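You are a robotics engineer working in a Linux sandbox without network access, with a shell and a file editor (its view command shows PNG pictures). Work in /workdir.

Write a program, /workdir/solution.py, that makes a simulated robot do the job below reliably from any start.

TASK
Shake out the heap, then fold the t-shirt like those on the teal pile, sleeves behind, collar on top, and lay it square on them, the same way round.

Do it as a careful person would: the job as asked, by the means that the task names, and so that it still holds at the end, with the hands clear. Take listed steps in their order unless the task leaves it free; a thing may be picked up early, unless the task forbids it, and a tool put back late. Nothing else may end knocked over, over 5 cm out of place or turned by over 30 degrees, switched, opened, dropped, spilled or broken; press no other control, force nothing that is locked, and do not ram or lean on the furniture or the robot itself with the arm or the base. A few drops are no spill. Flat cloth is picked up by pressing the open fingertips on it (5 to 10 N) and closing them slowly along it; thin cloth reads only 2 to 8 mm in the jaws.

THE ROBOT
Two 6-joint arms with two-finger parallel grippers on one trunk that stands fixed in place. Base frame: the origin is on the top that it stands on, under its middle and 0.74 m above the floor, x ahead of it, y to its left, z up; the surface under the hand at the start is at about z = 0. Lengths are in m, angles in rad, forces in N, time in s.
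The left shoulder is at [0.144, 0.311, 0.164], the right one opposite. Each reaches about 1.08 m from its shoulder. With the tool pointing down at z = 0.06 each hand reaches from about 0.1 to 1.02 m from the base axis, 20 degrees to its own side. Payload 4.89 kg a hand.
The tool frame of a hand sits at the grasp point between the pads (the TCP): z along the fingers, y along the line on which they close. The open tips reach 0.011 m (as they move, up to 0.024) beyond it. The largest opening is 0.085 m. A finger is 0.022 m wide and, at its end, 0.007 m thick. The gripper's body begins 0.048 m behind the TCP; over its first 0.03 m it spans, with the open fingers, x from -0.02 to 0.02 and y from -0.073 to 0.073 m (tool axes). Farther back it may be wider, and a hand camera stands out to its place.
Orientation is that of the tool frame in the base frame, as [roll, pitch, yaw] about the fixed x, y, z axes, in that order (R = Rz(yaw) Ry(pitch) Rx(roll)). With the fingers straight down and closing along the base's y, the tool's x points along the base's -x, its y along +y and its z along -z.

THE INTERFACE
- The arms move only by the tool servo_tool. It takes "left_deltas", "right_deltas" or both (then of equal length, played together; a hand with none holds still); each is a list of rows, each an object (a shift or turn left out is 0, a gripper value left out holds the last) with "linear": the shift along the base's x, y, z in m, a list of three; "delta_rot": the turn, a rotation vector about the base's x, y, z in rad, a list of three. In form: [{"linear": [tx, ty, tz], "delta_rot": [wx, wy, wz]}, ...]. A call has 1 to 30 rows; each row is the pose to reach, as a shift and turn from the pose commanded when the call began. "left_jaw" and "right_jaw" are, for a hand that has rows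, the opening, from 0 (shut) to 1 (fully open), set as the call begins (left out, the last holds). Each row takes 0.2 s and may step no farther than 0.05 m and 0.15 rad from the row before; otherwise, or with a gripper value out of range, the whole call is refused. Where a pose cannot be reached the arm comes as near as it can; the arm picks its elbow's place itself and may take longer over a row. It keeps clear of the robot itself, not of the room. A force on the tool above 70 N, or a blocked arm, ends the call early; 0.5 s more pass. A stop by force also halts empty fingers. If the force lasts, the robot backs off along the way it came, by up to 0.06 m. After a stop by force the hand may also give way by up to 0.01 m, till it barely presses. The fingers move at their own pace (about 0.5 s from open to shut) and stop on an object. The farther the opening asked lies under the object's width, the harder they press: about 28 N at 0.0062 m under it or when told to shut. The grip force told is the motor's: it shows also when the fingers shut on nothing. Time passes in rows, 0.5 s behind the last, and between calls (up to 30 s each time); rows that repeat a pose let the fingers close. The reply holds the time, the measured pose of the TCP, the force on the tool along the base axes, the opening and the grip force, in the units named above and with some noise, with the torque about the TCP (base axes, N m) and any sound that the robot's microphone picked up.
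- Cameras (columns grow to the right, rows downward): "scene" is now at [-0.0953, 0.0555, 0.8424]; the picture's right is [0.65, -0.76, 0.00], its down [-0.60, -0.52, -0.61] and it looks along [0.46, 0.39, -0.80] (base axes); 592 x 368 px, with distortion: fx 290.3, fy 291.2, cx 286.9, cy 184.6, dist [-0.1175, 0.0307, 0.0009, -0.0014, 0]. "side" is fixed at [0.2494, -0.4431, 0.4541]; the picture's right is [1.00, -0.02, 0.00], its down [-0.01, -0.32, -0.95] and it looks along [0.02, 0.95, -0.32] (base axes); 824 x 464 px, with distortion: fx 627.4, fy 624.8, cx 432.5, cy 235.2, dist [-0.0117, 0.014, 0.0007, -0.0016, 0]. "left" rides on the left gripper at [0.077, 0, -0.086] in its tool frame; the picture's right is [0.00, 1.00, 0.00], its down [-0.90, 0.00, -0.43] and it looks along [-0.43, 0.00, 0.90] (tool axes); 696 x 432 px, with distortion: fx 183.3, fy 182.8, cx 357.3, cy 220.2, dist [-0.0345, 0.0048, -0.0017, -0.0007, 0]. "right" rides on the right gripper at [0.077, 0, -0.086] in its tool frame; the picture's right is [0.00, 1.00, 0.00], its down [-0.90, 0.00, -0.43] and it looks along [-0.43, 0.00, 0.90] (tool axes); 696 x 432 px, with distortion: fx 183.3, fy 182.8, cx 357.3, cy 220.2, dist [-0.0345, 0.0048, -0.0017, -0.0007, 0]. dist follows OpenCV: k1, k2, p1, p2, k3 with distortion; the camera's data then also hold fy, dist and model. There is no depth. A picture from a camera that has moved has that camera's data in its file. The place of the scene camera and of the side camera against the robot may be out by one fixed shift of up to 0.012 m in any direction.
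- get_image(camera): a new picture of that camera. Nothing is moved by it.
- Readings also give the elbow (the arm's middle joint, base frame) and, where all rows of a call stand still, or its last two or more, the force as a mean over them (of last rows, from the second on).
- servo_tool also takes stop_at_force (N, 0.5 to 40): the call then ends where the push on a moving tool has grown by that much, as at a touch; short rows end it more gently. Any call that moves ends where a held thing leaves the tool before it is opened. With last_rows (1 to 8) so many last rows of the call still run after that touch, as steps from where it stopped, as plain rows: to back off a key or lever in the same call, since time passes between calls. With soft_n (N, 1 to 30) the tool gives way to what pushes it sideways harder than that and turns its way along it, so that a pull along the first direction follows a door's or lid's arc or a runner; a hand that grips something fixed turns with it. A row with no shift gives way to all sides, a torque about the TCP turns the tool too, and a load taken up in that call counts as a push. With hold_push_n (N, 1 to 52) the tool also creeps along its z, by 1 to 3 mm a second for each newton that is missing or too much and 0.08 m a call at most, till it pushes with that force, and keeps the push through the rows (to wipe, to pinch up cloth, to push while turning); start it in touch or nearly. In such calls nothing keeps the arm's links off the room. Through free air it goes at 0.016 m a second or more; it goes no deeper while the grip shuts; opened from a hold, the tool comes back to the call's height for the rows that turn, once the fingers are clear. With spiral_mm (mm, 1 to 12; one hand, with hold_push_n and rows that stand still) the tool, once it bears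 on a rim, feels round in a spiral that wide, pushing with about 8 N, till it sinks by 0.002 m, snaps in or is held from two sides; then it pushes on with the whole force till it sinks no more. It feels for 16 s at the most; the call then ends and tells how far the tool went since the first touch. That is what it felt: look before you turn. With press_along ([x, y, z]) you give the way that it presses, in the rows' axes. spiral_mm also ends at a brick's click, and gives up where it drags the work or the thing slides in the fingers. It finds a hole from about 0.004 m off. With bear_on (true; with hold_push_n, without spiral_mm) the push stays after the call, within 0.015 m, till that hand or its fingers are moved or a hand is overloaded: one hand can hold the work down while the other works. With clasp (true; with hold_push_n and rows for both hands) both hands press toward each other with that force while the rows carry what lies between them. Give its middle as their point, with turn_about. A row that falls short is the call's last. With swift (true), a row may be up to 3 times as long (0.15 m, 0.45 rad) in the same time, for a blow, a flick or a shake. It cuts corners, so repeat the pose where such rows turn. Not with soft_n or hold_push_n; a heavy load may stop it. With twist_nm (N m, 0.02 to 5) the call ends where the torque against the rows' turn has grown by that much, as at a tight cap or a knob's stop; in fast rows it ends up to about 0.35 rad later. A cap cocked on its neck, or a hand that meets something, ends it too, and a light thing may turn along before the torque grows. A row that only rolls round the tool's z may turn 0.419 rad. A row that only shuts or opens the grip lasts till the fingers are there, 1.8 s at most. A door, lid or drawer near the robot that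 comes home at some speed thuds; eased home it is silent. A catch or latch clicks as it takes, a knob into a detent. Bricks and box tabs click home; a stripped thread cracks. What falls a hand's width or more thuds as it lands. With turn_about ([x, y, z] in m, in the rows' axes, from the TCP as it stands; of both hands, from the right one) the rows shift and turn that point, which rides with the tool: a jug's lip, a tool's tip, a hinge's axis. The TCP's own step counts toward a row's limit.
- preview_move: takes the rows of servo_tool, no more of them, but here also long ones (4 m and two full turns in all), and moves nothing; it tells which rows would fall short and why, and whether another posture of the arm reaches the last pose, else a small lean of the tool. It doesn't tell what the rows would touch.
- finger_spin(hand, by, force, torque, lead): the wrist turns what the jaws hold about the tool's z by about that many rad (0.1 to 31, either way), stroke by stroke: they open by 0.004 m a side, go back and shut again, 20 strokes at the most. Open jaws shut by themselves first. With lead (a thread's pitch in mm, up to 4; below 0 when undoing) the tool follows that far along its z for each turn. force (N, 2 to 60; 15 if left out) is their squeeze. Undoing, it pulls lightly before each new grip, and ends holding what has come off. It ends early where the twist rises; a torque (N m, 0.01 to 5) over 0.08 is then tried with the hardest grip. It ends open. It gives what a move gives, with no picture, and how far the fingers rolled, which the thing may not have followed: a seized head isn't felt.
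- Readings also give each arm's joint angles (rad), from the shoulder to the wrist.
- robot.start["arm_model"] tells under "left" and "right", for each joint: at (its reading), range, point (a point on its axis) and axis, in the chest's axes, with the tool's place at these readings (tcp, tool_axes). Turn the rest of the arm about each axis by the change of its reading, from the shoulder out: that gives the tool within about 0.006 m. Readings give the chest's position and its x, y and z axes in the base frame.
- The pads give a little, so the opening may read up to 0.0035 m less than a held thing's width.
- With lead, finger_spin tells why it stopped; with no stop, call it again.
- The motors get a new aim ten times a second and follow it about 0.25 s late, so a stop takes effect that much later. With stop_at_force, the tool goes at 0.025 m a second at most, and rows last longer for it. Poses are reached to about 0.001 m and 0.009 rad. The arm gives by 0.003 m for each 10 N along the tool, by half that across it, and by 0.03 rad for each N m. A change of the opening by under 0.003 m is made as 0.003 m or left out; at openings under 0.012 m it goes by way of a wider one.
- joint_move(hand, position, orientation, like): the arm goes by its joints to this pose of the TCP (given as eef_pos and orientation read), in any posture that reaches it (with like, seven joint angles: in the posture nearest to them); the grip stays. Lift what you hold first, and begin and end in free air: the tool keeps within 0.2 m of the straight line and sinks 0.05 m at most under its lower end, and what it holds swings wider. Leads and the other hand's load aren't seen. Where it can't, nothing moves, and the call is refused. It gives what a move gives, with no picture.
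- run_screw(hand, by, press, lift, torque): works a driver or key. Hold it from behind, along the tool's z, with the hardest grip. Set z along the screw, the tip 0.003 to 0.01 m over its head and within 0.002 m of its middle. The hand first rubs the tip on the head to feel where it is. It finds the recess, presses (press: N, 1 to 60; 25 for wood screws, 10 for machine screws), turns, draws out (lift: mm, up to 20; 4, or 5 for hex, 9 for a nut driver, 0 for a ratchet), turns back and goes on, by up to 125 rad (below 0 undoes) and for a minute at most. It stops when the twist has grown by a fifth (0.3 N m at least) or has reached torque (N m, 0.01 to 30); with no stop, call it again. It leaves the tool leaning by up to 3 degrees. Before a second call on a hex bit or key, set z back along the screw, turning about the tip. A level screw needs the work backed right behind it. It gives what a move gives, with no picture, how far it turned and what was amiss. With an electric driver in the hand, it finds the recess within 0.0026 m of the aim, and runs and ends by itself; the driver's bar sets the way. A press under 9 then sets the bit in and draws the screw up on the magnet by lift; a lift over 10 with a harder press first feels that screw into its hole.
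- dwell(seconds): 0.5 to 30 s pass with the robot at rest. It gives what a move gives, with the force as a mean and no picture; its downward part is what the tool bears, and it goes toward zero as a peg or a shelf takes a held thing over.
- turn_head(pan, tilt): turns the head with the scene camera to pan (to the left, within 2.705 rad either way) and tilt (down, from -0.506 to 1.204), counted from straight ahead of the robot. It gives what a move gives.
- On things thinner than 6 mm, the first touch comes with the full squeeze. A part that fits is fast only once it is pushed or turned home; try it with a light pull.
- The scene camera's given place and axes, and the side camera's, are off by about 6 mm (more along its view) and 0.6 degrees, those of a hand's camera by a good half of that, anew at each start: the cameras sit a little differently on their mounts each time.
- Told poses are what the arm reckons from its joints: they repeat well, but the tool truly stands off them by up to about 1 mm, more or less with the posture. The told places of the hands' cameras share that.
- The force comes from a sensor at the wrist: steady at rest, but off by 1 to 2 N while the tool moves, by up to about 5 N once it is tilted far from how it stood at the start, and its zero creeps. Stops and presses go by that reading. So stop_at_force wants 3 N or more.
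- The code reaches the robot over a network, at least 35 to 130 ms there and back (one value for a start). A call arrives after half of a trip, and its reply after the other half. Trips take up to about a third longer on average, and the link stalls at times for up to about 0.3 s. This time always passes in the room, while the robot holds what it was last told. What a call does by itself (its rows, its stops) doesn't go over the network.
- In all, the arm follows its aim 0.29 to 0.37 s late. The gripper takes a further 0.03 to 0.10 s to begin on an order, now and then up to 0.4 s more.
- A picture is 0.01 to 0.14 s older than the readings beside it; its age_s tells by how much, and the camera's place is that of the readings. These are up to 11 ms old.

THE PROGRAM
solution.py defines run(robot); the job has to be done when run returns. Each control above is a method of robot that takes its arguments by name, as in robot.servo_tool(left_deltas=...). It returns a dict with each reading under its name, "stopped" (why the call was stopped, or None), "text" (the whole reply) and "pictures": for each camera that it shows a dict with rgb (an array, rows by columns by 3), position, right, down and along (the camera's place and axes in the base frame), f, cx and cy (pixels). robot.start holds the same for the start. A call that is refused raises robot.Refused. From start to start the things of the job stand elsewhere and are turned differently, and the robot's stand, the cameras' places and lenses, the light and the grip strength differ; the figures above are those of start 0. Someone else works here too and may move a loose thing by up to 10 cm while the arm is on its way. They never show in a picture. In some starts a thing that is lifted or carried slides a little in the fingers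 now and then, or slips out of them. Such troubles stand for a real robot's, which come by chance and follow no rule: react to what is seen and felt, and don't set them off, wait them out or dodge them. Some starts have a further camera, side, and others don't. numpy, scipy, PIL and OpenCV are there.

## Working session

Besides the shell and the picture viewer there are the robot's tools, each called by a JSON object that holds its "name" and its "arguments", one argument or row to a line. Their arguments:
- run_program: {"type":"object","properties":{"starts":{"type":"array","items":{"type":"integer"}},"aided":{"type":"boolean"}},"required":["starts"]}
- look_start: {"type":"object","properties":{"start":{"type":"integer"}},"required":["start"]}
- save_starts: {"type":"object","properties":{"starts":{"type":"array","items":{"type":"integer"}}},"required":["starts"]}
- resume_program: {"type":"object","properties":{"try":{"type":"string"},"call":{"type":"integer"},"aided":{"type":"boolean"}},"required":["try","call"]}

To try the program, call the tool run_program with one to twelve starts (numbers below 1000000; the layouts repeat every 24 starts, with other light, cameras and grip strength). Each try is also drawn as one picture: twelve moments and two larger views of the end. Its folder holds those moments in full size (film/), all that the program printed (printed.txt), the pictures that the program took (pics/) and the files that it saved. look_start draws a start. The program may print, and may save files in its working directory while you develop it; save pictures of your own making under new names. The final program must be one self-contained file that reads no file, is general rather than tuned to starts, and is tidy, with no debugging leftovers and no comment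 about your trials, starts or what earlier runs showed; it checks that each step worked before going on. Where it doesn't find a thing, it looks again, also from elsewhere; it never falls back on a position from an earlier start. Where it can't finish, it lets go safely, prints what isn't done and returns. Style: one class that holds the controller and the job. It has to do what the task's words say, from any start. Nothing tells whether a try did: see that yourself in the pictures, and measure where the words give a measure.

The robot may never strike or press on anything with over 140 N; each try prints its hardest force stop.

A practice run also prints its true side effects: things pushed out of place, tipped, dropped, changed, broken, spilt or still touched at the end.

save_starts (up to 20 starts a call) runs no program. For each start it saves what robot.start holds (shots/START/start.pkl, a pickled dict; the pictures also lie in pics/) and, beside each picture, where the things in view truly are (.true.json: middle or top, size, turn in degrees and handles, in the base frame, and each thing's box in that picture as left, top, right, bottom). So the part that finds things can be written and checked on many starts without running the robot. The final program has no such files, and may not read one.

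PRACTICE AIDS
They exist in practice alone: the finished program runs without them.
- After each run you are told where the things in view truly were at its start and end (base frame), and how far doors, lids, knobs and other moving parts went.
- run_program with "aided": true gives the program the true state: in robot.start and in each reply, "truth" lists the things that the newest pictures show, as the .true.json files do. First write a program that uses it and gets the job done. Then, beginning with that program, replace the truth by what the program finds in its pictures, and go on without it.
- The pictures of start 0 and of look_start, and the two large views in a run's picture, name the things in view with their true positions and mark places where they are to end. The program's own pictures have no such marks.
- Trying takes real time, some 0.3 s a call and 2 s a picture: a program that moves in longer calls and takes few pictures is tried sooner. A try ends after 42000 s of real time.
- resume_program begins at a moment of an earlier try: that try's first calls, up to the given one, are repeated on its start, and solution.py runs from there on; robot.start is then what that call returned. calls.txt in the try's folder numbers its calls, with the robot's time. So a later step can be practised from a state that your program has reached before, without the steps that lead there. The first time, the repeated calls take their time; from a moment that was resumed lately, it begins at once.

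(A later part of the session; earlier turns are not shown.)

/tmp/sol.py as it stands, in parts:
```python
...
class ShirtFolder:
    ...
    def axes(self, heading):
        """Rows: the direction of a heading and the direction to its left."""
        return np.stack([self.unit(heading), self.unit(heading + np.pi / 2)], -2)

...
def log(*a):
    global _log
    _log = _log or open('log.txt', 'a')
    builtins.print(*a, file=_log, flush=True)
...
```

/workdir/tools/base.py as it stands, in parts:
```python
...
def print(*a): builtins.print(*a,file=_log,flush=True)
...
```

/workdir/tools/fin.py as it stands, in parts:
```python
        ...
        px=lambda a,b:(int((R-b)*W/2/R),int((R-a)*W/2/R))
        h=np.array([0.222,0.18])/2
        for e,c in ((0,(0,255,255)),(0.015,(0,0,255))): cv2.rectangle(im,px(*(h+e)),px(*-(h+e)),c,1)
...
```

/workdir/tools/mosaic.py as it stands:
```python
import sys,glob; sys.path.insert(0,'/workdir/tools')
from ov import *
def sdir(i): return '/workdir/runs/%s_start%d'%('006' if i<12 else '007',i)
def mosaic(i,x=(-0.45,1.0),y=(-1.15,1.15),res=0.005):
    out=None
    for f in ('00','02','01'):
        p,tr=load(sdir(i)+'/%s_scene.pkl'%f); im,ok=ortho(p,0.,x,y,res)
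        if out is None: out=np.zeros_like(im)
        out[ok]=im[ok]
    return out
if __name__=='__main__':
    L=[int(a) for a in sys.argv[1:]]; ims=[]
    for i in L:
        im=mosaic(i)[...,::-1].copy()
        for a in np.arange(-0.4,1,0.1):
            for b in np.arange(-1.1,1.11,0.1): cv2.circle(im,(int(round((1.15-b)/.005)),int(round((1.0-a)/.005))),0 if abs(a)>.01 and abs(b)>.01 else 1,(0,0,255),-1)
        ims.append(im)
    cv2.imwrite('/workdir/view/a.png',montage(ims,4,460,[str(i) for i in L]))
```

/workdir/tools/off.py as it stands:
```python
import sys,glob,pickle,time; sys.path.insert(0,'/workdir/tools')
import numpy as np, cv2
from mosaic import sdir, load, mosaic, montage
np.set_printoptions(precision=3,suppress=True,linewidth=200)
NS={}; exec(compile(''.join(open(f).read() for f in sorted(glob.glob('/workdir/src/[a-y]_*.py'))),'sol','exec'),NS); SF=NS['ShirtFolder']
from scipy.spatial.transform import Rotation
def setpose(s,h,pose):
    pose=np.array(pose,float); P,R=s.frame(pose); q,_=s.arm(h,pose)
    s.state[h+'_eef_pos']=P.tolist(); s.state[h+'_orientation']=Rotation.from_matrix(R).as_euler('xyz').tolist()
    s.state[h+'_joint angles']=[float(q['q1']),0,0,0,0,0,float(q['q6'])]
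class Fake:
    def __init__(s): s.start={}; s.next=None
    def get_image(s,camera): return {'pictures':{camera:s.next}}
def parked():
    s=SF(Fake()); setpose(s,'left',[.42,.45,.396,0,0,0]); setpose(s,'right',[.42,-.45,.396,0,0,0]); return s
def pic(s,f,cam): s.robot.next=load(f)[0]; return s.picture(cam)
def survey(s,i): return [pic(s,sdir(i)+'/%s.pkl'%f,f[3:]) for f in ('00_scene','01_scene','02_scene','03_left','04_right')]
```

{"name": "run_program", "arguments": {
  "starts": [1054,1056,1059,1060,1063,1064,1065,1067,1068,1071,1075,1076],
  "aided": true
}}

```text
start 1054: the program ran to its end; ended at 235 s after 125 calls; force stops 0; side effects: none; picture: runs/034_start1054/film.png
truly, at the start (base frame, m): snowflake t-shirt middle [0.154, -0.235, 0.032], its own corners (two of the hem, then the upper outer ends) [[0.23, -0.213, 0.001], [0.161, -0.237, 0.001], [0.084, -0.149, 0.001], [0.224, -0.298, 0.001]], the middle of its top edge [0.067, -0.231, 0.005], 20% lying open; folded teal t-shirt middle [0.388, 0.197, 0.031], turned 73.0 degrees; folded teal t-shirt middle [0.382, 0.199, 0.01], turned 71.0 degrees
truly, at the end (base frame, m): snowflake t-shirt middle [0.4, 0.189, 0.058], its own corners (two of the hem, then the upper outer ends) [[0.3, 0.166, 0.048], [0.313, 0.216, 0.043], [0.381, 0.154, 0.061], [0.399, 0.212, 0.064]], the middle of its top edge [0.286, 0.212, 0.043], 25% lying open; folded teal t-shirt middle [0.388, 0.197, 0.031], turned 73.0 degrees; folded teal t-shirt middle [0.382, 0.199, 0.01], turned 71.0 degrees

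start 1056: the program ran to its end; ended at 240 s after 122 calls; force stops 0; side effects: none; picture: runs/034_start1056/film.png
truly, at the start (base frame, m): snowflake t-shirt middle [0.263, 0.258, 0.032], its own corners (two of the hem, then the upper outer ends) [[0.184, 0.251, 0.001], [0.256, 0.262, 0.001], [0.316, 0.162, 0.001], [0.205, 0.333, 0.001]], the middle of its top edge [0.347, 0.239, 0.005], 21% lying open; mailer leaflet middle [0.569, 0.83, 0.113], turned -90.0 degrees
truly, at the end (base frame, m): snowflake t-shirt middle [0.021, -0.209, 0.057], its own corners (two of the hem, then the upper outer ends) [[0.113, -0.173, 0.045], [0.138, -0.275, 0.047], [0.063, -0.187, 0.063], [0.025, -0.242, 0.065]], the middle of its top edge [0.125, -0.207, 0.048], 26% lying open; folded teal t-shirt middle [0.036, -0.206, 0.031], turned -94.0 degrees; folded teal t-shirt middle [0.043, -0.209, 0.01], turned -95.0 degrees

start 1059: the program ran to its end; ended at 243 s after 117 calls; force stops 0; side effects: none; picture: runs/034_start1059/film.png
truly, at the start (base frame, m): snowflake t-shirt middle [0.278, -0.302, 0.032], its own corners (two of the hem, then the upper outer ends) [[0.353, -0.33, 0.001], [0.283, -0.308, 0.001], [0.273, -0.192, 0.001], [0.297, -0.395, 0.001]], the middle of its top edge [0.211, -0.247, 0.005], 20% lying open; folded teal t-shirt middle [0.386, 0.198, 0.031], turned 81.0 degrees; folded teal t-shirt middle [0.379, 0.205, 0.01], turned 80.0 degrees
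truly, at the end (base frame, m): snowflake t-shirt middle [0.396, 0.197, 0.058], its own corners (two of the hem, then the upper outer ends) [[0.322, 0.168, 0.05], [0.305, 0.249, 0.046], [0.366, 0.166, 0.068], [0.401, 0.193, 0.064]], the middle of its top edge [0.278, 0.219, 0.043], 26% lying open; folded teal t-shirt middle [0.386, 0.198, 0.031], turned 81.0 degrees; folded teal t-shirt middle [0.379, 0.205, 0.01], turned 80.0 degrees

start 1060: the program ran to its end; ended at 154 s after 65 calls; force stops 0; side effects: none; picture: runs/034_start1060/film.png
truly, at the start (base frame, m): snowflake t-shirt middle [0.305, 0.615, 0.032], its own corners (two of the hem, then the upper outer ends) [[0.234, 0.579, 0.001], [0.297, 0.615, 0.001], [0.39, 0.544, 0.001], [0.224, 0.663, 0.001]], the middle of its top edge [0.391, 0.628, 0.005], 21% lying open; folded teal t-shirt middle [0.077, 0.202, 0.031], turned -96.0 degrees; folded teal t-shirt middle [0.084, 0.198, 0.01], turned -98.0 degrees
truly, at the end (base frame, m): snowflake t-shirt middle [0.488, 0.005, 0.009], its own corners (two of the hem, then the upper outer ends) [[0.566, -0.1, 0.009], [0.4, -0.171, 0.02], [0.363, 0.055, 0.008], [0.59, 0.144, 0.018]], the middle of its top edge [0.434, 0.192, 0.002], 67% lying open
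practice limit at shake_out

start 1063: the program ran to its end; ended at 246 s after 123 calls; force stops 0; side effects: none; picture: runs/034_start1063/film.png
truly, at the start (base frame, m): snowflake t-shirt middle [0.233, 0.229, 0.032], its own corners (two of the hem, then the upper outer ends) [[0.155, 0.245, 0.001], [0.228, 0.234, 0.001], [0.256, 0.121, 0.001], [0.199, 0.318, 0.001]], the middle of its top edge [0.309, 0.186, 0.005], 21% lying open
truly, at the end (base frame, m): snowflake t-shirt middle [-0.017, -0.199, 0.058], its own corners (two of the hem, then the upper outer ends) [[0.065, -0.138, 0.056], [0.094, -0.226, 0.047], [0.019, -0.175, 0.058], [0.021, -0.223, 0.07]], the middle of its top edge [0.077, -0.151, 0.053], 26% lying open; folded teal t-shirt middle [-0.006, -0.198, 0.031], turned -77.0 degrees; folded teal t-shirt middle [0.002, -0.189, 0.01], turned -78.0 degrees

start 1064: the program ran to its end; ended at 231 s after 120 calls; force stops 0; side effects: none; picture: runs/034_start1064/film.png
truly, at the start (base frame, m): snowflake t-shirt middle [0.211, 0.247, 0.032], its own corners (two of the hem, then the upper outer ends) [[0.139, 0.214, 0.001], [0.204, 0.248, 0.001], [0.293, 0.173, 0.001], [0.132, 0.298, 0.001]], the middle of its top edge [0.298, 0.256, 0.005], 21% lying open
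truly, at the end (base frame, m): snowflake t-shirt middle [0.061, -0.193, 0.059], its own corners (two of the hem, then the upper outer ends) [[0.135, -0.173, 0.045], [0.161, -0.229, 0.049], [0.076, -0.16, 0.06], [0.092, -0.212, 0.063]], the middle of its top edge [0.179, -0.201, 0.043], 25% lying open; folded teal t-shirt middle [0.077, -0.198, 0.031], turned -94.0 degrees; folded teal t-shirt middle [0.084, -0.2, 0.01], turned -95.0 degrees

start 1065: the program ran to its end; ended at 237 s after 121 calls; force stops 0; side effects: none; picture: runs/034_start1065/film.png
truly, at the start (base frame, m): snowflake t-shirt middle [0.183, -0.235, 0.031], its own corners (two of the hem, then the upper outer ends) [[0.261, -0.229, 0.001], [0.189, -0.238, 0.001], [0.132, -0.136, 0.001], [0.238, -0.311, 0.001]], the middle of its top edge [0.098, -0.212, 0.005], 20% lying open; folded teal t-shirt middle [0.38, 0.118, 0.031], turned 91.0 degrees; folded teal t-shirt middle [0.372, 0.116, 0.01], turned 90.0 degrees
truly, at the end (base frame, m): snowflake t-shirt middle [0.389, 0.119, 0.056], its own corners (two of the hem, then the upper outer ends) [[0.273, 0.078, 0.046], [0.299, 0.194, 0.044], [0.355, 0.129, 0.052], [0.394, 0.154, 0.055]], the middle of its top edge [0.279, 0.093, 0.049], 26% lying open; folded teal t-shirt middle [0.38, 0.118, 0.031], turned 91.0 degrees; folded teal t-shirt middle [0.372, 0.116, 0.01], turned 90.0 degrees

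start 1067: the program ran to its end; ended at 142 s after 62 calls; force stops 0; side effects: none; picture: runs/034_start1067/film.png
truly, at the start (base frame, m): snowflake t-shirt middle [0.319, 0.317, 0.032], its own corners (two of the hem, then the upper outer ends) [[0.242, 0.296, 0.001], [0.312, 0.319, 0.001], [0.387, 0.23, 0.001], [0.25, 0.381, 0.001]], the middle of its top edge [0.406, 0.311, 0.005], 20% lying open; mailer leaflet middle [0.619, 0.88, 0.113], turned -90.0 degrees
truly, at the end (base frame, m): snowflake t-shirt middle [0.38, 0.082, 0.004], its own corners (two of the hem, then the upper outer ends) [[0.604, -0.058, 0.017], [0.327, -0.178, 0.01], [0.137, 0.093, 0.013], [0.54, 0.27, 0.011]], the middle of its top edge [0.296, 0.265, 0.003], 96% lying open; folded teal t-shirt middle [0.125, -0.181, 0.031], turned -87.0 degrees; folded teal t-shirt middle [0.135, -0.178, 0.01], turned -88.0 degrees
practice limit at shake_out

start 1068: the program ran to its end; ended at 223 s after 131 calls; force stops 0; side effects: none; picture: runs/034_start1068/film.png
truly, at the start (base frame, m): snowflake t-shirt middle [0.321, 0.225, 0.032], its own corners (two of the hem, then the upper outer ends) [[0.242, 0.224, 0.001], [0.315, 0.229, 0.001], [0.366, 0.124, 0.001], [0.27, 0.305, 0.001]], the middle of its top edge [0.404, 0.198, 0.005], 21% lying open
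truly, at the end (base frame, m): snowflake t-shirt middle [0.098, -0.184, 0.056], its own corners (two of the hem, then the upper outer ends) [[0.175, -0.124, 0.056], [0.194, -0.183, 0.06], [0.111, -0.166, 0.05], [0.093, -0.179, 0.062]], the middle of its top edge [0.199, -0.138, 0.043], 26% lying open; folded teal t-shirt middle [0.116, -0.184, 0.031], turned -77.0 degrees; folded teal t-shirt middle [0.124, -0.176, 0.01], turned -78.0 degrees
practice limit at shake_out

start 1071: the program ran to its end; ended at 204 s after 73 calls; force stops 0; side effects: none; picture: runs/034_start1071/film.png
truly, at the start (base frame, m): snowflake t-shirt middle [0.516, -0.359, 0.032], its own corners (two of the hem, then the upper outer ends) [[0.583, -0.317, 0.002], [0.524, -0.359, 0.001], [0.425, -0.298, 0.001], [0.602, -0.399, 0.001]], the middle of its top edge [0.432, -0.381, 0.005], 21% lying open; folded teal t-shirt middle [0.278, 0.037, 0.031], turned 158.0 degrees; folded teal t-shirt middle [0.276, 0.031, 0.01], turned 157.0 degrees
truly, at the end (base frame, m): snowflake t-shirt middle [0.517, -0.25, 0.005], its own corners (two of the hem, then the upper outer ends) [[0.744, -0.214, 0.031], [0.577, -0.003, 0.006], [0.356, -0.206, 0.001], [0.597, -0.489, 0.015]], the middle of its top edge [0.376, -0.389, 0.002], 92% lying open; folded teal t-shirt middle [0.278, 0.037, 0.031], turned 158.0 degrees; folded teal t-shirt middle [0.276, 0.031, 0.01], turned 157.0 degrees
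practice limit at turn_over

start 1075: the program ran to its end; ended at 234 s after 122 calls; force stops 0; side effects: none; picture: runs/034_start1075/film.png
truly, at the start (base frame, m): snowflake t-shirt middle [0.285, 0.266, 0.032], its own corners (two of the hem, then the upper outer ends) [[0.205, 0.267, 0.001], [0.278, 0.27, 0.001], [0.327, 0.164, 0.001], [0.235, 0.347, 0.001]], the middle of its top edge [0.367, 0.237, 0.005], 21% lying open; mailer leaflet middle [0.569, 0.83, 0.113], turned -90.0 degrees
truly, at the end (base frame, m): snowflake t-shirt middle [0.001, -0.192, 0.059], its own corners (two of the hem, then the upper outer ends) [[0.103, -0.153, 0.051], [0.084, -0.234, 0.06], [-0.019, -0.21, 0.059], [-0.004, -0.181, 0.051]], the middle of its top edge [0.12, -0.187, 0.043], 26% lying open; folded teal t-shirt middle [0.015, -0.191, 0.031], turned -92.0 degrees; folded teal t-shirt middle [0.022, -0.192, 0.01], turned -94.0 degrees

start 1076: the program ran to its end; ended at 212 s after 120 calls; force stops 0; side effects: none; picture: runs/034_start1076/film.png
truly, at the start (base frame, m): snowflake t-shirt middle [0.34, 0.297, 0.032], its own corners (two of the hem, then the upper outer ends) [[0.261, 0.289, 0.001], [0.333, 0.301, 0.001], [0.393, 0.201, 0.001], [0.281, 0.372, 0.001]], the middle of its top edge [0.424, 0.278, 0.005], 21% lying open
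truly, at the end (base frame, m): snowflake t-shirt middle [0.116, -0.193, 0.058], its own corners (two of the hem, then the upper outer ends) [[0.192, -0.202, 0.053], [0.172, -0.275, 0.062], [0.156, -0.186, 0.066], [0.116, -0.239, 0.061]], the middle of its top edge [0.225, -0.244, 0.043], 27% lying open; folded teal t-shirt middle [0.125, -0.197, 0.031], turned -115.0 degrees; folded teal t-shirt middle [0.13, -0.194, 0.01], turned -116.0 degrees
```

```bash
cd /workdir; for n in 1060 1067 1068 1071; do echo == $n; grep -E '^(STEP|PLAN [a-z]|FAIL|AMISS|HEM|PLACE|STAGE|CHECK|PINCH|SIZE)' runs/034_start$n/log.txt | cut -c1-220; done; grep TRUTH runs/034_start1056/log.txt | tail -1; sed -i 's/P\[.top.\]+0.008/P["top"]+0.018/; s/h=np.array(\[0.222,0.18\])\/2/h=np.array([0.226,0.184])\/2/' tools/fin.py; ALL=1 W=380 C=4 tools/py tools/fin.py 034; O=b tools/py tools/v.py 034 1060,1067,1071 380 4 'spread_out_look#*'
```

```text
== 1060
STEP survey 0.0 ()
PLACE [ 0.42 -0.02] -1.31 cpu 128
STEP take_off 27.3 ()
STEP fold_side 27.3 (1,)
STEP spread_out 27.3 ()
HEM [-1.982  0.624] print 0.0001 cut 0.00 area 0.030 length 0.169
STEP shake_out 60.2 
STAGE [0.38 0.02] 2.49 cpu 26
PLAN shake_out cost 4.7 apart 0.003
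PINCH shake_out [0.0045, 0.0024]
HEM [2.378 0.796] print 0.0002 cut 0.04 area 0.069 length 0.281
STEP shake_out 114.5 
STAGE [0.44 0.04] 1.83 cpu 3
PLAN shake_out cost 0.7 apart 0.025
PINCH shake_out [0.0061, 0.0051]
HEM [1.538 0.903] print 0.0001 cut 0.00 area 0.101 length 0.404
== 1067
STEP survey 0.0 ()
PLACE [0.38 0.08] -1.18 cpu 116
STEP take_off 28.1 ()
STEP fold_side 28.1 (1,)
STEP spread_out 28.1 ()
HEM [-2.222  0.624] print 0.0001 cut 0.00 area 0.030 length 0.167
STEP shake_out 60.6 
STAGE [0.4  0.08] 2.49 cpu 15
PLAN shake_out cost 2.3 apart 0.040
PINCH shake_out [0.0067, 0.0067]
HEM [2.538 0.984] print 0.0023 cut 0.00 area 0.098 length 0.330
STEP turn_over 106.3 
PLAN turn_over cost 0.9 apart 0.012
PINCH turn_over [0.0065, 0.0053]
HEM [-1.102  0.944] print 0.0001 cut 0.11 area 0.140 length 0.445
== 1068
STEP survey 0.0 ()
PLACE [0.4  0.08] 1.05 cpu 30
STEP take_off 27.6 ()
STEP fold_side 27.6 (1,)
STEP spread_out 27.6 ()
HEM [-2.462  0.617] print 0.0001 cut 0.00 area 0.029 length 0.165
STEP shake_out 41.9 
STAGE [0.4  0.02] -2.36 cpu 11
PLAN shake_out cost 0.6 apart 0.048
PINCH shake_out [0.0064, 0.0044]
HEM [-2.422  0.992] print 0.0020 cut 0.00 area 0.097 length 0.308
STEP turn_over 87.3 
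PLAN turn_over cost 0.3 apart 0.069
PINCH turn_over [0.0036, 0.0076]
HEM [1.018 1.004] print 0.0001 cut 0.00 area 0.141 length 0.437
AMISS (np.float64(0.0), np.float64(0.2192413906893424))
PLAN fold_side cost 0.0 apart 0.035
PINCH fold_side [0.0044, 0.0044]
STEP fold_side 137.5 (-1,)
SIZE fold_side [0.441 0.324]
PLAN fold_side cost 0.1 apart 0.094
PINCH fold_side [0.0056, 0.0048]
STEP halve 159.4 ()
SIZE halve [0.438 0.183]
PLAN halve cost 1.2 apart 0.016
PINCH halve [0.0064, 0.0056]
STEP stack 183.4 ()
SIZE stack [0.211 0.18 ]
PLAN stack cost 16.0 apart 0.015
PINCH stack [0.0104, 0.0088]
STEP check 212.5 ()
CHECK 214.7 over 0.022 along [ 0.    -0.003  0.01  -0.007  0.005] left [ 0.009 -0.001  0.     0.009  0.014] scores [0.715 0.913 0.925 0.873 0.942]
FAIL check 214.7 the shirt sticks out over the pile
STEP let_go 214.7 ()
STEP check 217.1 ()
CHECK 218.5 over 0.022 along [ 0.    -0.003  0.01  -0.007  0.005] left [ 0.009 -0.001  0.     0.009  0.014] scores [0.719 0.913 0.925 0.873 0.942]
FAIL check 218.5 the shirt sticks out over the pile
STEP let_go 218.5 ()
STEP take_off 220.9 ()
CHECK 222.4 over 0.022 along [ 0.001 -0.003  0.01  -0.006  0.005] left [ 0.009 -0.001  0.     0.01   0.014] scores [0.714 0.911 0.923 0.876 0.941]
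== 1071
STEP survey 0.0 ()
PLACE [ 0.5  -0.29] -1.66 cpu 233
STEP take_off 27.9 ()
STEP fold_side 27.9 (1,)
STEP spread_out 27.9 ()
HEM [1.258 0.63 ] print 0.0001 cut 0.00 area 0.030 length 0.168
STEP shake_out 59.9 
STAGE [ 0.5  -0.28] 1.31 cpu 7
PLAN shake_out cost 1.0 apart 0.020
PINCH shake_out [0.0063, 0.0069]
HEM [1.378 0.967] print 0.0022 cut 0.00 area 0.100 length 0.327
STEP turn_over 107.5 
PLAN turn_over cost 1.5 apart 0.018
PINCH turn_over [0.0039, 0.0069]
HEM [-1.542  0.962] print 0.0001 cut 0.00 area 0.136 length 0.443
AMISS (np.float64(0.0), np.float64(0.1754665372874074))
STEP turn_over 140.4 
STAGE [ 0.51 -0.28] 0.83 cpu 39
PLAN turn_over cost 29.8 apart -0.016
PINCH turn_over [0.0057, 0.0039]
HEM [0.818 0.983] print 0.0053 cut 0.00 area 0.140 length 0.433
TRUTH [{'name': 'snowflake t-shirt', 'centre': [0.021, -0.209, 0.057], 'corners': [[-0.062, -0.125, 0.077], [-0.072, -0.279, 0.054], [0.121, -0.304, 0.047], [0.113, -0.119, 0.048]], 'top_z': 0.085, 'own_corners': [[0.113, -0.173, 0.045], [0.138, -0.275, 0.047], [0.063, -0.187, 0.063], [0.025, -0.242, 0.065]], 'lies_open': 0.26, 'neck': [0.125, -0.207, 0.048]}, {'name': 'folded teal t-shirt', 'centre': [0.036, -0.206, 0.031], 'size': [0.189, 0.229, 0.021], 'yaw': -94.0, 'tilt': 0, 'foot_top_z': [0.021, 0.042]}, {'name': 'folded teal t-shirt', 'centre': [0.043, -0.209, 0.01], 'size': [0.189, 0.229, 0.021], 'yaw': -95.0, 'tilt': 0, 'foot_top_z': [-0.002, 0.022]}]
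1054 top 2 bot 1 L 7 R 4 cam h 0.38 off 0.00
1056 top -5 bot -0 L -0 R 13 cam h 0.38 off 0.00
1059 top 5 bot -0 L 3 R 2 cam h 0.38 off 0.00
1063 top -6 bot -6 L 14 R -3 cam h 0.38 off 0.00
1064 top 4 bot -4 L 3 R -3 cam h 0.38 off 0.00
1065 top -2 bot -6 L 4 R 14 cam h 0.37 off 0.00
1068 top -0 bot 6 L 18 R -2 cam h 0.38 off 0.00
1068 top -0 bot 6 L 18 R -3 cam h 0.38 off 0.00
1075 top 2 bot -2 L -2 R 6 cam h 0.38 off 0.00
1076 top 8 bot -0 L -0 R 4 cam h 0.38 off 0.00
```

View /workdir/view/a.png

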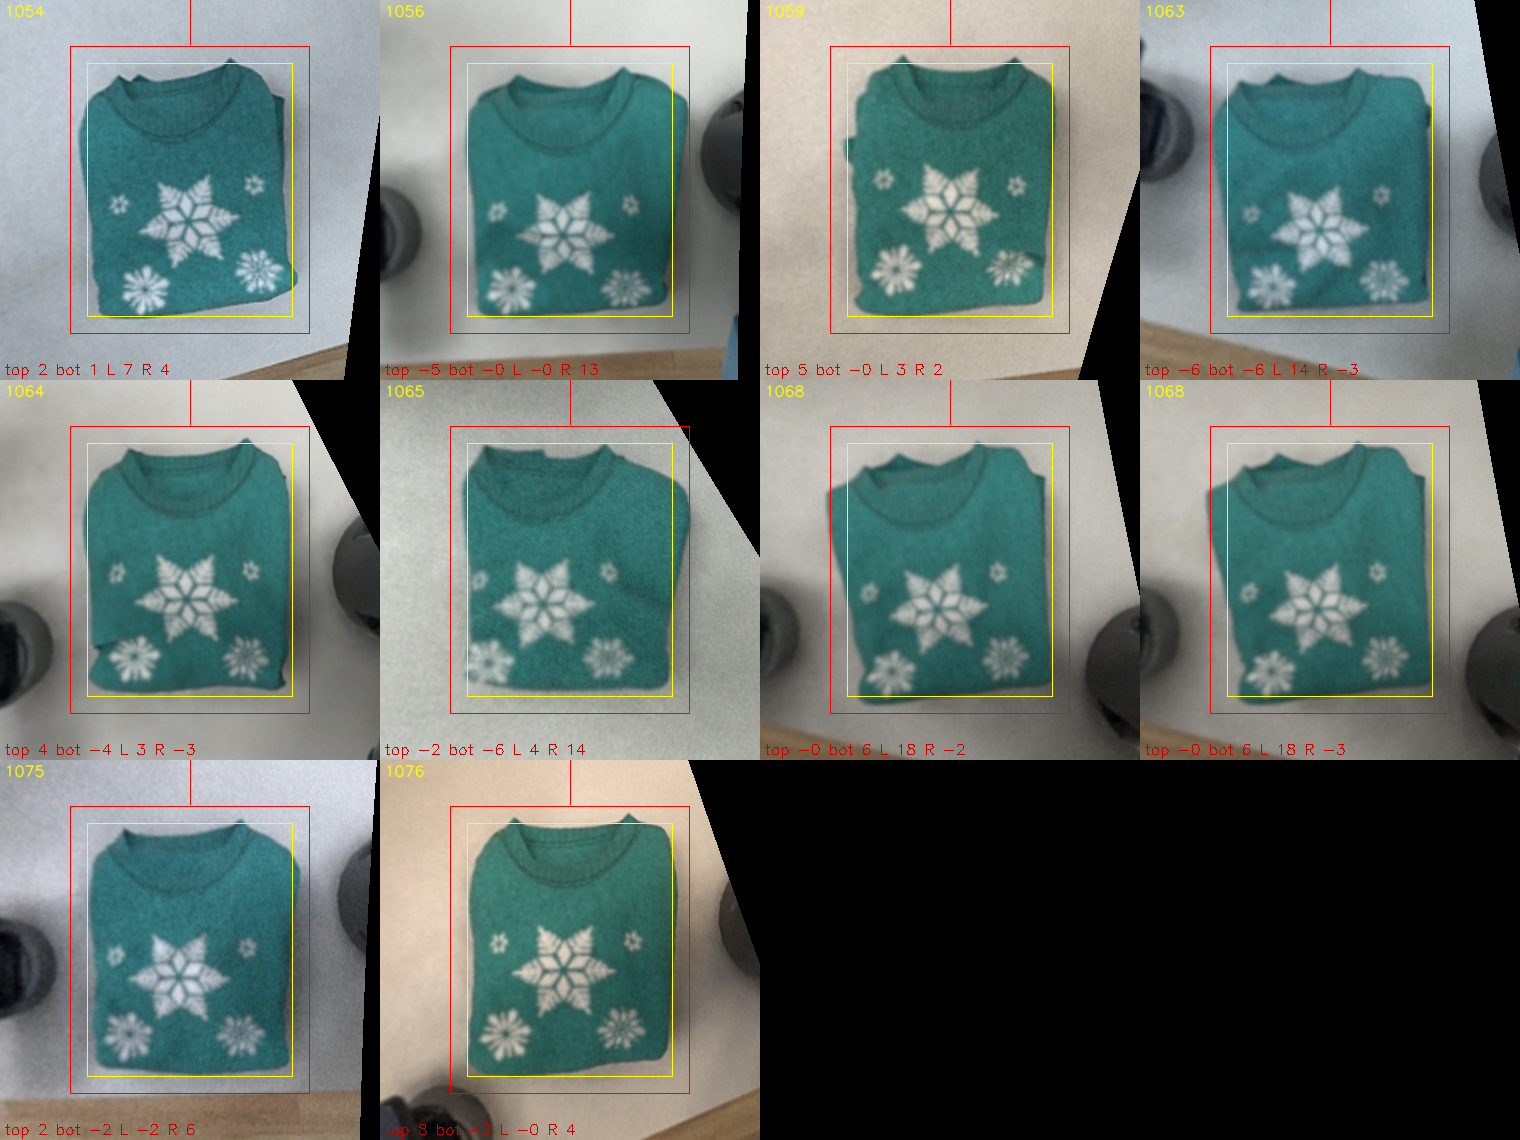

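View /workdir/view/b.png

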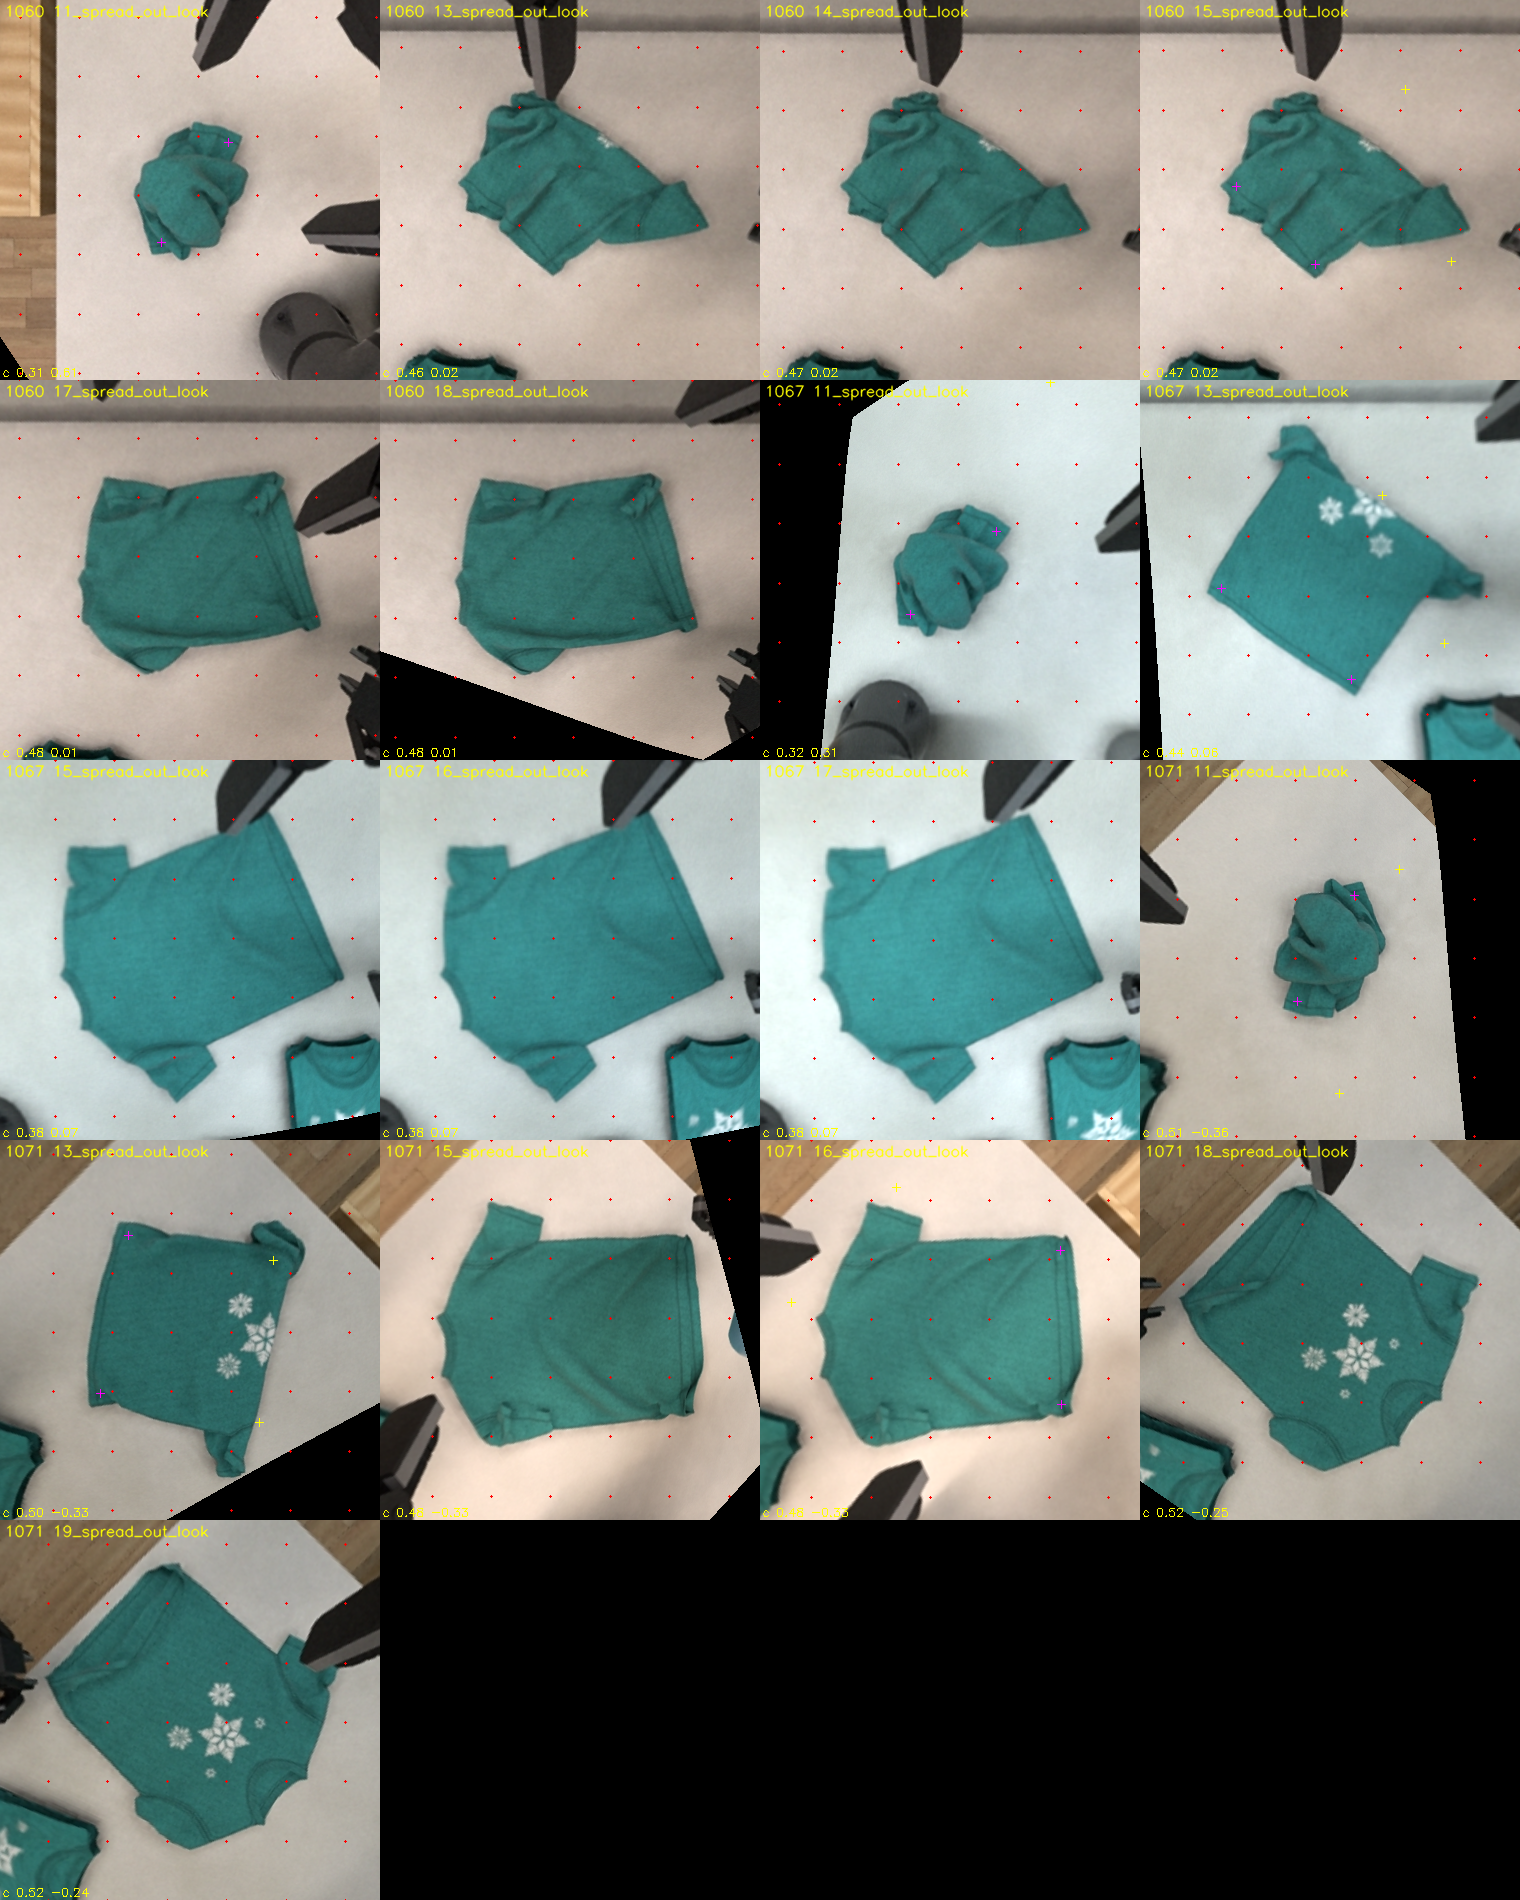

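```bash
cd /workdir && cat > tools/truth.py <<'EOF'
"""truth.py run: the aided runs' true end state in the pile's frame (mm), and top_z by step"""
from off import *
import re
s=parked()
for d in sorted(glob.glob('/workdir/runs/'+sys.argv[1]+'*'),key=lambda d:int(d.split('start')[1])):
    step='';tops={};last=None;pile=None
    for l in open(d+'/log.txt'):
        if l.startswith('STEP'): step=l.split()[1]
        if l.startswith('TRUTH'):
            T=eval(l[6:]); sh=[t for t in T if 'snow' in t['name']]; P=[t for t in T if 'folded' in t['name'] and t['centre'][2]>0.025]
            if P: pile=P[0]
            if sh: tops[step]=sh[0]['top_z']; last=(step,sh[0])
    o=d.split('start')[1]+' '+' '.join('%s %.0f'%(k[:5],1000*v) for k,v in tops.items() if k!='survey')
    if last and last[1]['centre'][2]>0.045:
        ax=s.axes(np.radians(pile['yaw']+90)); f=lambda p:np.round(1000*(np.array(p)[...,:2]-pile['centre'][:2])@ax.T).astype(int).tolist(); t=last[1]
        o+=' | mid %s neck %s corners %s hem %s'%(f(t['centre']),f(t['neck']),sorted(f(t['corners'])),f(t['own_corners'][:2]))
    print(o)
EOF
tools/py tools/truth.py 034; cat tools/leans.py; for n in 1054 1056 1059 1063 1064 1065 1068 1075 1076; do echo $n; grep -A2 'PLAN stack' runs/034_start$n/log.txt; grep -E 'BOX (halve|stack)|DONE stack' runs/034_start$n/log.txt; done; tools/py tools/sides.py 034
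```

```text
1054 sprea 106 shake 37 turn_ 23 fold_ 32 halve 37 stack 111 check 82 | mid [-14, 4] neck [102, 15] corners [[-105, 77], [-82, -90], [81, 92], [104, -61]] hem [[75, 55], [77, 4]]
1056 sprea 111 shake 42 turn_ 25 fold_ 31 halve 38 stack 107 check 85 | mid [-15, -4] neck [89, 5] corners [[-103, -80], [-103, 74], [71, 92], [92, -92]] hem [[75, 38], [107, -62]]
1059 sprea 111 shake 45 turn_ 29 fold_ 40 halve 35 stack 109 check 84 | mid [-10, -1] neck [110, -4] corners [[-104, 74], [-94, -83], [97, -90], [105, 73]] hem [[59, 40], [88, -38]]
1060 sprea 111 shake 55
1063 sprea 111 shake 43 turn_ 35 fold_ 34 halve 43 stack 104 check 85 | mid [-11, 2] neck [91, 27] corners [[-105, 77], [-96, -90], [68, 102], [90, -78]] hem [[83, 42], [91, -50]]
1064 sprea 111 shake 43 turn_ 33 fold_ 34 halve 38 stack 109 check 87 | mid [-16, 4] neck [102, 4] corners [[-102, 78], [-98, -83], [97, -74], [107, 60]] hem [[56, 29], [86, -25]]
1065 sprea 109 shake 41 turn_ 25 fold_ 37 halve 45 stack 104 check 80 | mid [-9, -1] neck [101, 23] corners [[-102, -82], [-95, 88], [77, -93], [107, 79]] hem [[108, 38], [80, -77]]
1067 sprea 111 shake 44 turn_ 30
1068 sprea 111 shake 34 turn_ 24 fold_ 32 halve 41 stack 108 check 81 take_ 81 | mid [-18, 4] neck [91, 26] corners [[-113, 75], [-102, -90], [65, 112], [102, -60]] hem [[71, 45], [76, -17]]
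1071 sprea 111 shake 46 turn_ 31
1075 sprea 111 shake 41 turn_ 29 fold_ 41 halve 42 stack 107 check 92 | mid [-14, -1] neck [105, 8] corners [[-102, -85], [-98, 73], [87, -87], [108, 62]] hem [[87, 41], [70, -41]]
1076 sprea 111 shake 37 turn_ 26 fold_ 45 halve 44 stack 108 check 83 | mid [-10, 0] neck [110, 0] corners [[-103, 79], [-97, -80], [103, -86], [104, 71]] hem [[63, 24], [76, -51]]
from off import *
import re
s=parked()
for d in sorted(glob.glob('/workdir/runs/'+sys.argv[1]+'*'),key=lambda d:int(d.split('start')[1])):
    L=open(d+'/log.txt').read().split('\n')
    i=[k for k,l in enumerate(L) if l.startswith('PINCH stack')]
    if not i: continue
    i=i[0]; out=d.split('start')[1]+' '+L[i][12:]
    P=lambda l:[np.array(x.split(),float) for x in re.findall(r'[LR] \[([^\]]+)\]',l)]
    j=[k for k in range(i,len(L)) if 'dwell' in L[k]][0]
    for k in (i-1,j,j+1):
        a,b=P(L[k]); l=(a-b)[:2]; n=np.linalg.norm(l); l/=n; f=np.array([l[1],-l[0]])
        out+=' | n%.0f dz%3.0f lat %5.2f %5.2f fwd %5.2f %5.2f'%(1000*n,1000*(a[2]-b[2]),a[4:]@l,b[4:]@l,a[4:]@f,b[4:]@f)
    print(out)
1054
PLAN stack cost 2.4 apart 0.016
PLAN   left slack 0.016 [ 0.348 -0.081  0.005 -2.003  0.021  0.403] [ 0.46   0.239  0.077 -1.853 -0.003  0.183] spin 9 leans 0.40 0.18
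PLAN   right slack 0.024 [ 0.297 -0.192  0.001  1.139 -0.136  0.063] [ 0.426  0.122  0.077  1.288 -0.144 -0.158] spin 9 leans 0.15 0.21
BOX halve [ 0.312 -0.133] 2.700 [0.447 0.165]
BOX stack [ 0.404 -0.174] 2.710 [0.222 0.172]
DONE stack 233.6 [array([0.389, 0.196]), np.float64(2.8589761731204937), array([0.22 , 0.178]), np.float64(0.03686832205724048)]
1056
PLAN stack cost 5.8 apart 0.004
PLAN   left slack 0.022 [ 0.419  0.012  0.003 -2.793  0.286 -0.056] [-0.015 -0.142  0.078 -1.67   0.349 -0.015] spin 64 leans 0.29 0.35
PLAN   right slack 0.017 [ 0.303 -0.03   0.003  0.349 -0.184 -0.226] [-0.027 -0.264  0.078  1.472 -0.531 -0.015] spin 64 leans 0.29 0.53
BOX halve [ 0.366 -0.021] -1.215 [0.438 0.167]
BOX stack [0.331 0.075] -1.222 [0.223 0.173]
DONE stack 237.1 [array([ 0.034, -0.206]), np.float64(-0.04920584885436969), array([0.219, 0.177]), np.float64(0.03765023074064197)]
1059
PLAN stack cost 2.8 apart 0.016
PLAN   left slack 0.020 [ 0.352 -0.079  0.006 -2.077  0.111  0.51 ] [ 0.45   0.249  0.076 -1.701 -0.149  0.219] spin 22 leans 0.52 0.27
PLAN   right slack 0.020 [ 0.295 -0.183  0.001  1.065 -0.131  0.073] [ 0.435  0.131  0.076  1.441 -0.149 -0.181] spin 22 leans 0.15 0.23
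BOX halve [ 0.321 -0.128] 2.671 [0.441 0.164]
BOX stack [ 0.399 -0.173] 2.635 [0.217 0.169]
DONE stack 240.8 [array([0.387, 0.198]), np.float64(3.0113119497329484), array([0.22 , 0.178]), np.float64(0.03591334520579956)]
1063
PLAN stack cost 4.8 apart 0.019
PLAN   left slack 0.007 [ 0.376  0.075  0.003 -2.783  0.287 -0.053] [-0.072 -0.149  0.077 -1.398  0.568  0.026] spin 79 leans 0.29 0.57
PLAN   right slack 0.001 [ 0.257  0.03   0.002  0.358 -0.064 -0.184] [-0.05  -0.275  0.077  1.743 -0.532  0.026] spin 79 leans 0.20 0.53
BOX halve [0.325 0.04 ] -1.204 [0.444 0.17 ]
BOX stack [0.286 0.133] -1.213 [0.22  0.177]
DONE stack 244.0 [array([-0.008, -0.199]), np.float64(0.247317844976169), array([0.217, 0.178]), np.float64(0.03651700844427896)]
1064
PLAN stack cost 4.0 apart 0.005
PLAN   left slack 0.033 [ 0.423  0.034  0.003 -2.879  0.28  -0.08 ] [ 0.025 -0.133  0.079 -1.672  0.446  0.282] spin 69 leans 0.29 0.53
PLAN   right slack 0.003 [ 0.305  0.002  0.003  0.262 -0.203 -0.21 ] [ 0.013 -0.255  0.079  1.469 -0.148  0.282] spin 69 leans 0.29 0.32
BOX halve [0.367 0.01 ] -1.295 [0.443 0.169]
BOX stack [0.341 0.104] -1.309 [0.218 0.172]
DONE stack 229.2 [array([ 0.075, -0.197]), np.float64(-0.05131009893684193), array([0.219, 0.177]), np.float64(0.03893894448600656)]
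1065
PLAN stack cost 3.7 apart 0.014
PLAN   left slack 0.025 [ 0.335 -0.158  0.008 -2.142  0.212  0.607] [ 0.433  0.181  0.076 -1.534 -0.15   0.195] spin 35 leans 0.64 0.25
PLAN   right slack 0.027 [ 0.268 -0.263  0.003  0.999  0.009  0.291] [ 0.437  0.057  0.076  1.607 -0.15  -0.205] spin 35 leans 0.29 0.25
BOX halve [ 0.291 -0.206] 2.648 [0.446 0.167]
BOX stack [ 0.377 -0.259] 2.570 [0.231 0.174]
DONE stack 235.6 [array([0.381, 0.117]), np.float64(-3.105141613056783), array([0.217, 0.176]), np.float64(0.036064764219796916)]
1068
PLAN stack cost 16.0 apart 0.015
PLAN   left slack 0.020 [ 0.35   0.123  0.003 -0.535 -0.139  0.257] [ 0.045 -0.137  0.075 -1.327  0.626  0.517] spin -45 leans 0.29 0.81
PLAN   right slack 0.000 [0.459 0.059 0.002 2.606 0.184 0.065] [ 0.076 -0.26   0.075  1.814 -0.151  0.333] spin -45 leans 0.20 0.37
BOX halve [0.41  0.097] 1.045 [0.438 0.171]
BOX stack [0.361 0.018] 1.036 [0.211 0.177]
DONE stack 212.5 [array([ 0.114, -0.185]), np.float64(0.24366457836312935), array([0.218, 0.178]), np.float64(0.03502118299246014)]
1075
PLAN stack cost 4.0 apart 0.017
PLAN   left slack 0.012 [ 0.293  0.081  0.003 -0.651 -0.108  0.271] [-0.036 -0.126  0.077 -1.675  0.569 -0.016] spin -59 leans 0.29 0.57
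PLAN   right slack 0.011 [0.393 0.005 0.002 2.491 0.19  0.044] [-0.049 -0.251  0.077  1.467 -0.271 -0.016] spin -59 leans 0.20 0.27
BOX halve [0.349 0.052] 0.935 [0.444 0.167]
BOX stack [ 0.289 -0.027] 0.920 [0.222 0.176]
DONE stack 231.9 [array([ 0.013, -0.19 ]), np.float64(-0.029088080891692618), array([0.218, 0.177]), np.float64(0.03733713493525745)]
1076
PLAN stack cost 2.8 apart 0.021
PLAN   left slack 0.059 [ 0.467  0.019  0.002 -2.722  0.175 -0.086] [ 0.1   -0.116  0.075 -2.034  0.431  0.23 ] spin 39 leans 0.20 0.49
PLAN   right slack 0.011 [ 0.351 -0.033  0.003  0.42  -0.167 -0.239] [ 0.043 -0.23   0.075  1.108 -0.163  0.23 ] spin 39 leans 0.29 0.28
BOX halve [ 0.408 -0.014] -1.167 [0.43  0.168]
BOX stack [0.376 0.068] -1.151 [0.211 0.177]
DONE stack 210.1 [array([ 0.123, -0.196]), np.float64(-0.41316048790393917), array([0.22 , 0.179]), np.float64(0.0346271391849529)]
1054   95/ -79  100/ -78   98/ -73   99/ -68   97/ -62   97/ -61
1056   93/ -82   93/ -83   90/ -81   89/ -80   88/ -75   86/ -72
1059   76/ -91   80/ -91   80/ -90   82/ -87   82/ -81   82/ -76
1063   83/ -96   85/ -95   82/ -93   82/ -91   84/ -83   83/ -77
1064   93/ -79   95/ -82   92/ -81   93/ -79   90/ -75   89/ -72
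1065   67/-110   65/-112   67/-109   66/-103   69/ -86   71/ -86
1068   88/ -93   86/ -92   84/ -90   82/ -89   78/ -91   75/ -86
1071
1075   84/ -95   87/ -88   84/ -88   83/ -89   80/ -83   80/ -78
1076   78/ -94   85/ -96   82/ -95   76/ -94   71/ -90   67/ -87
```

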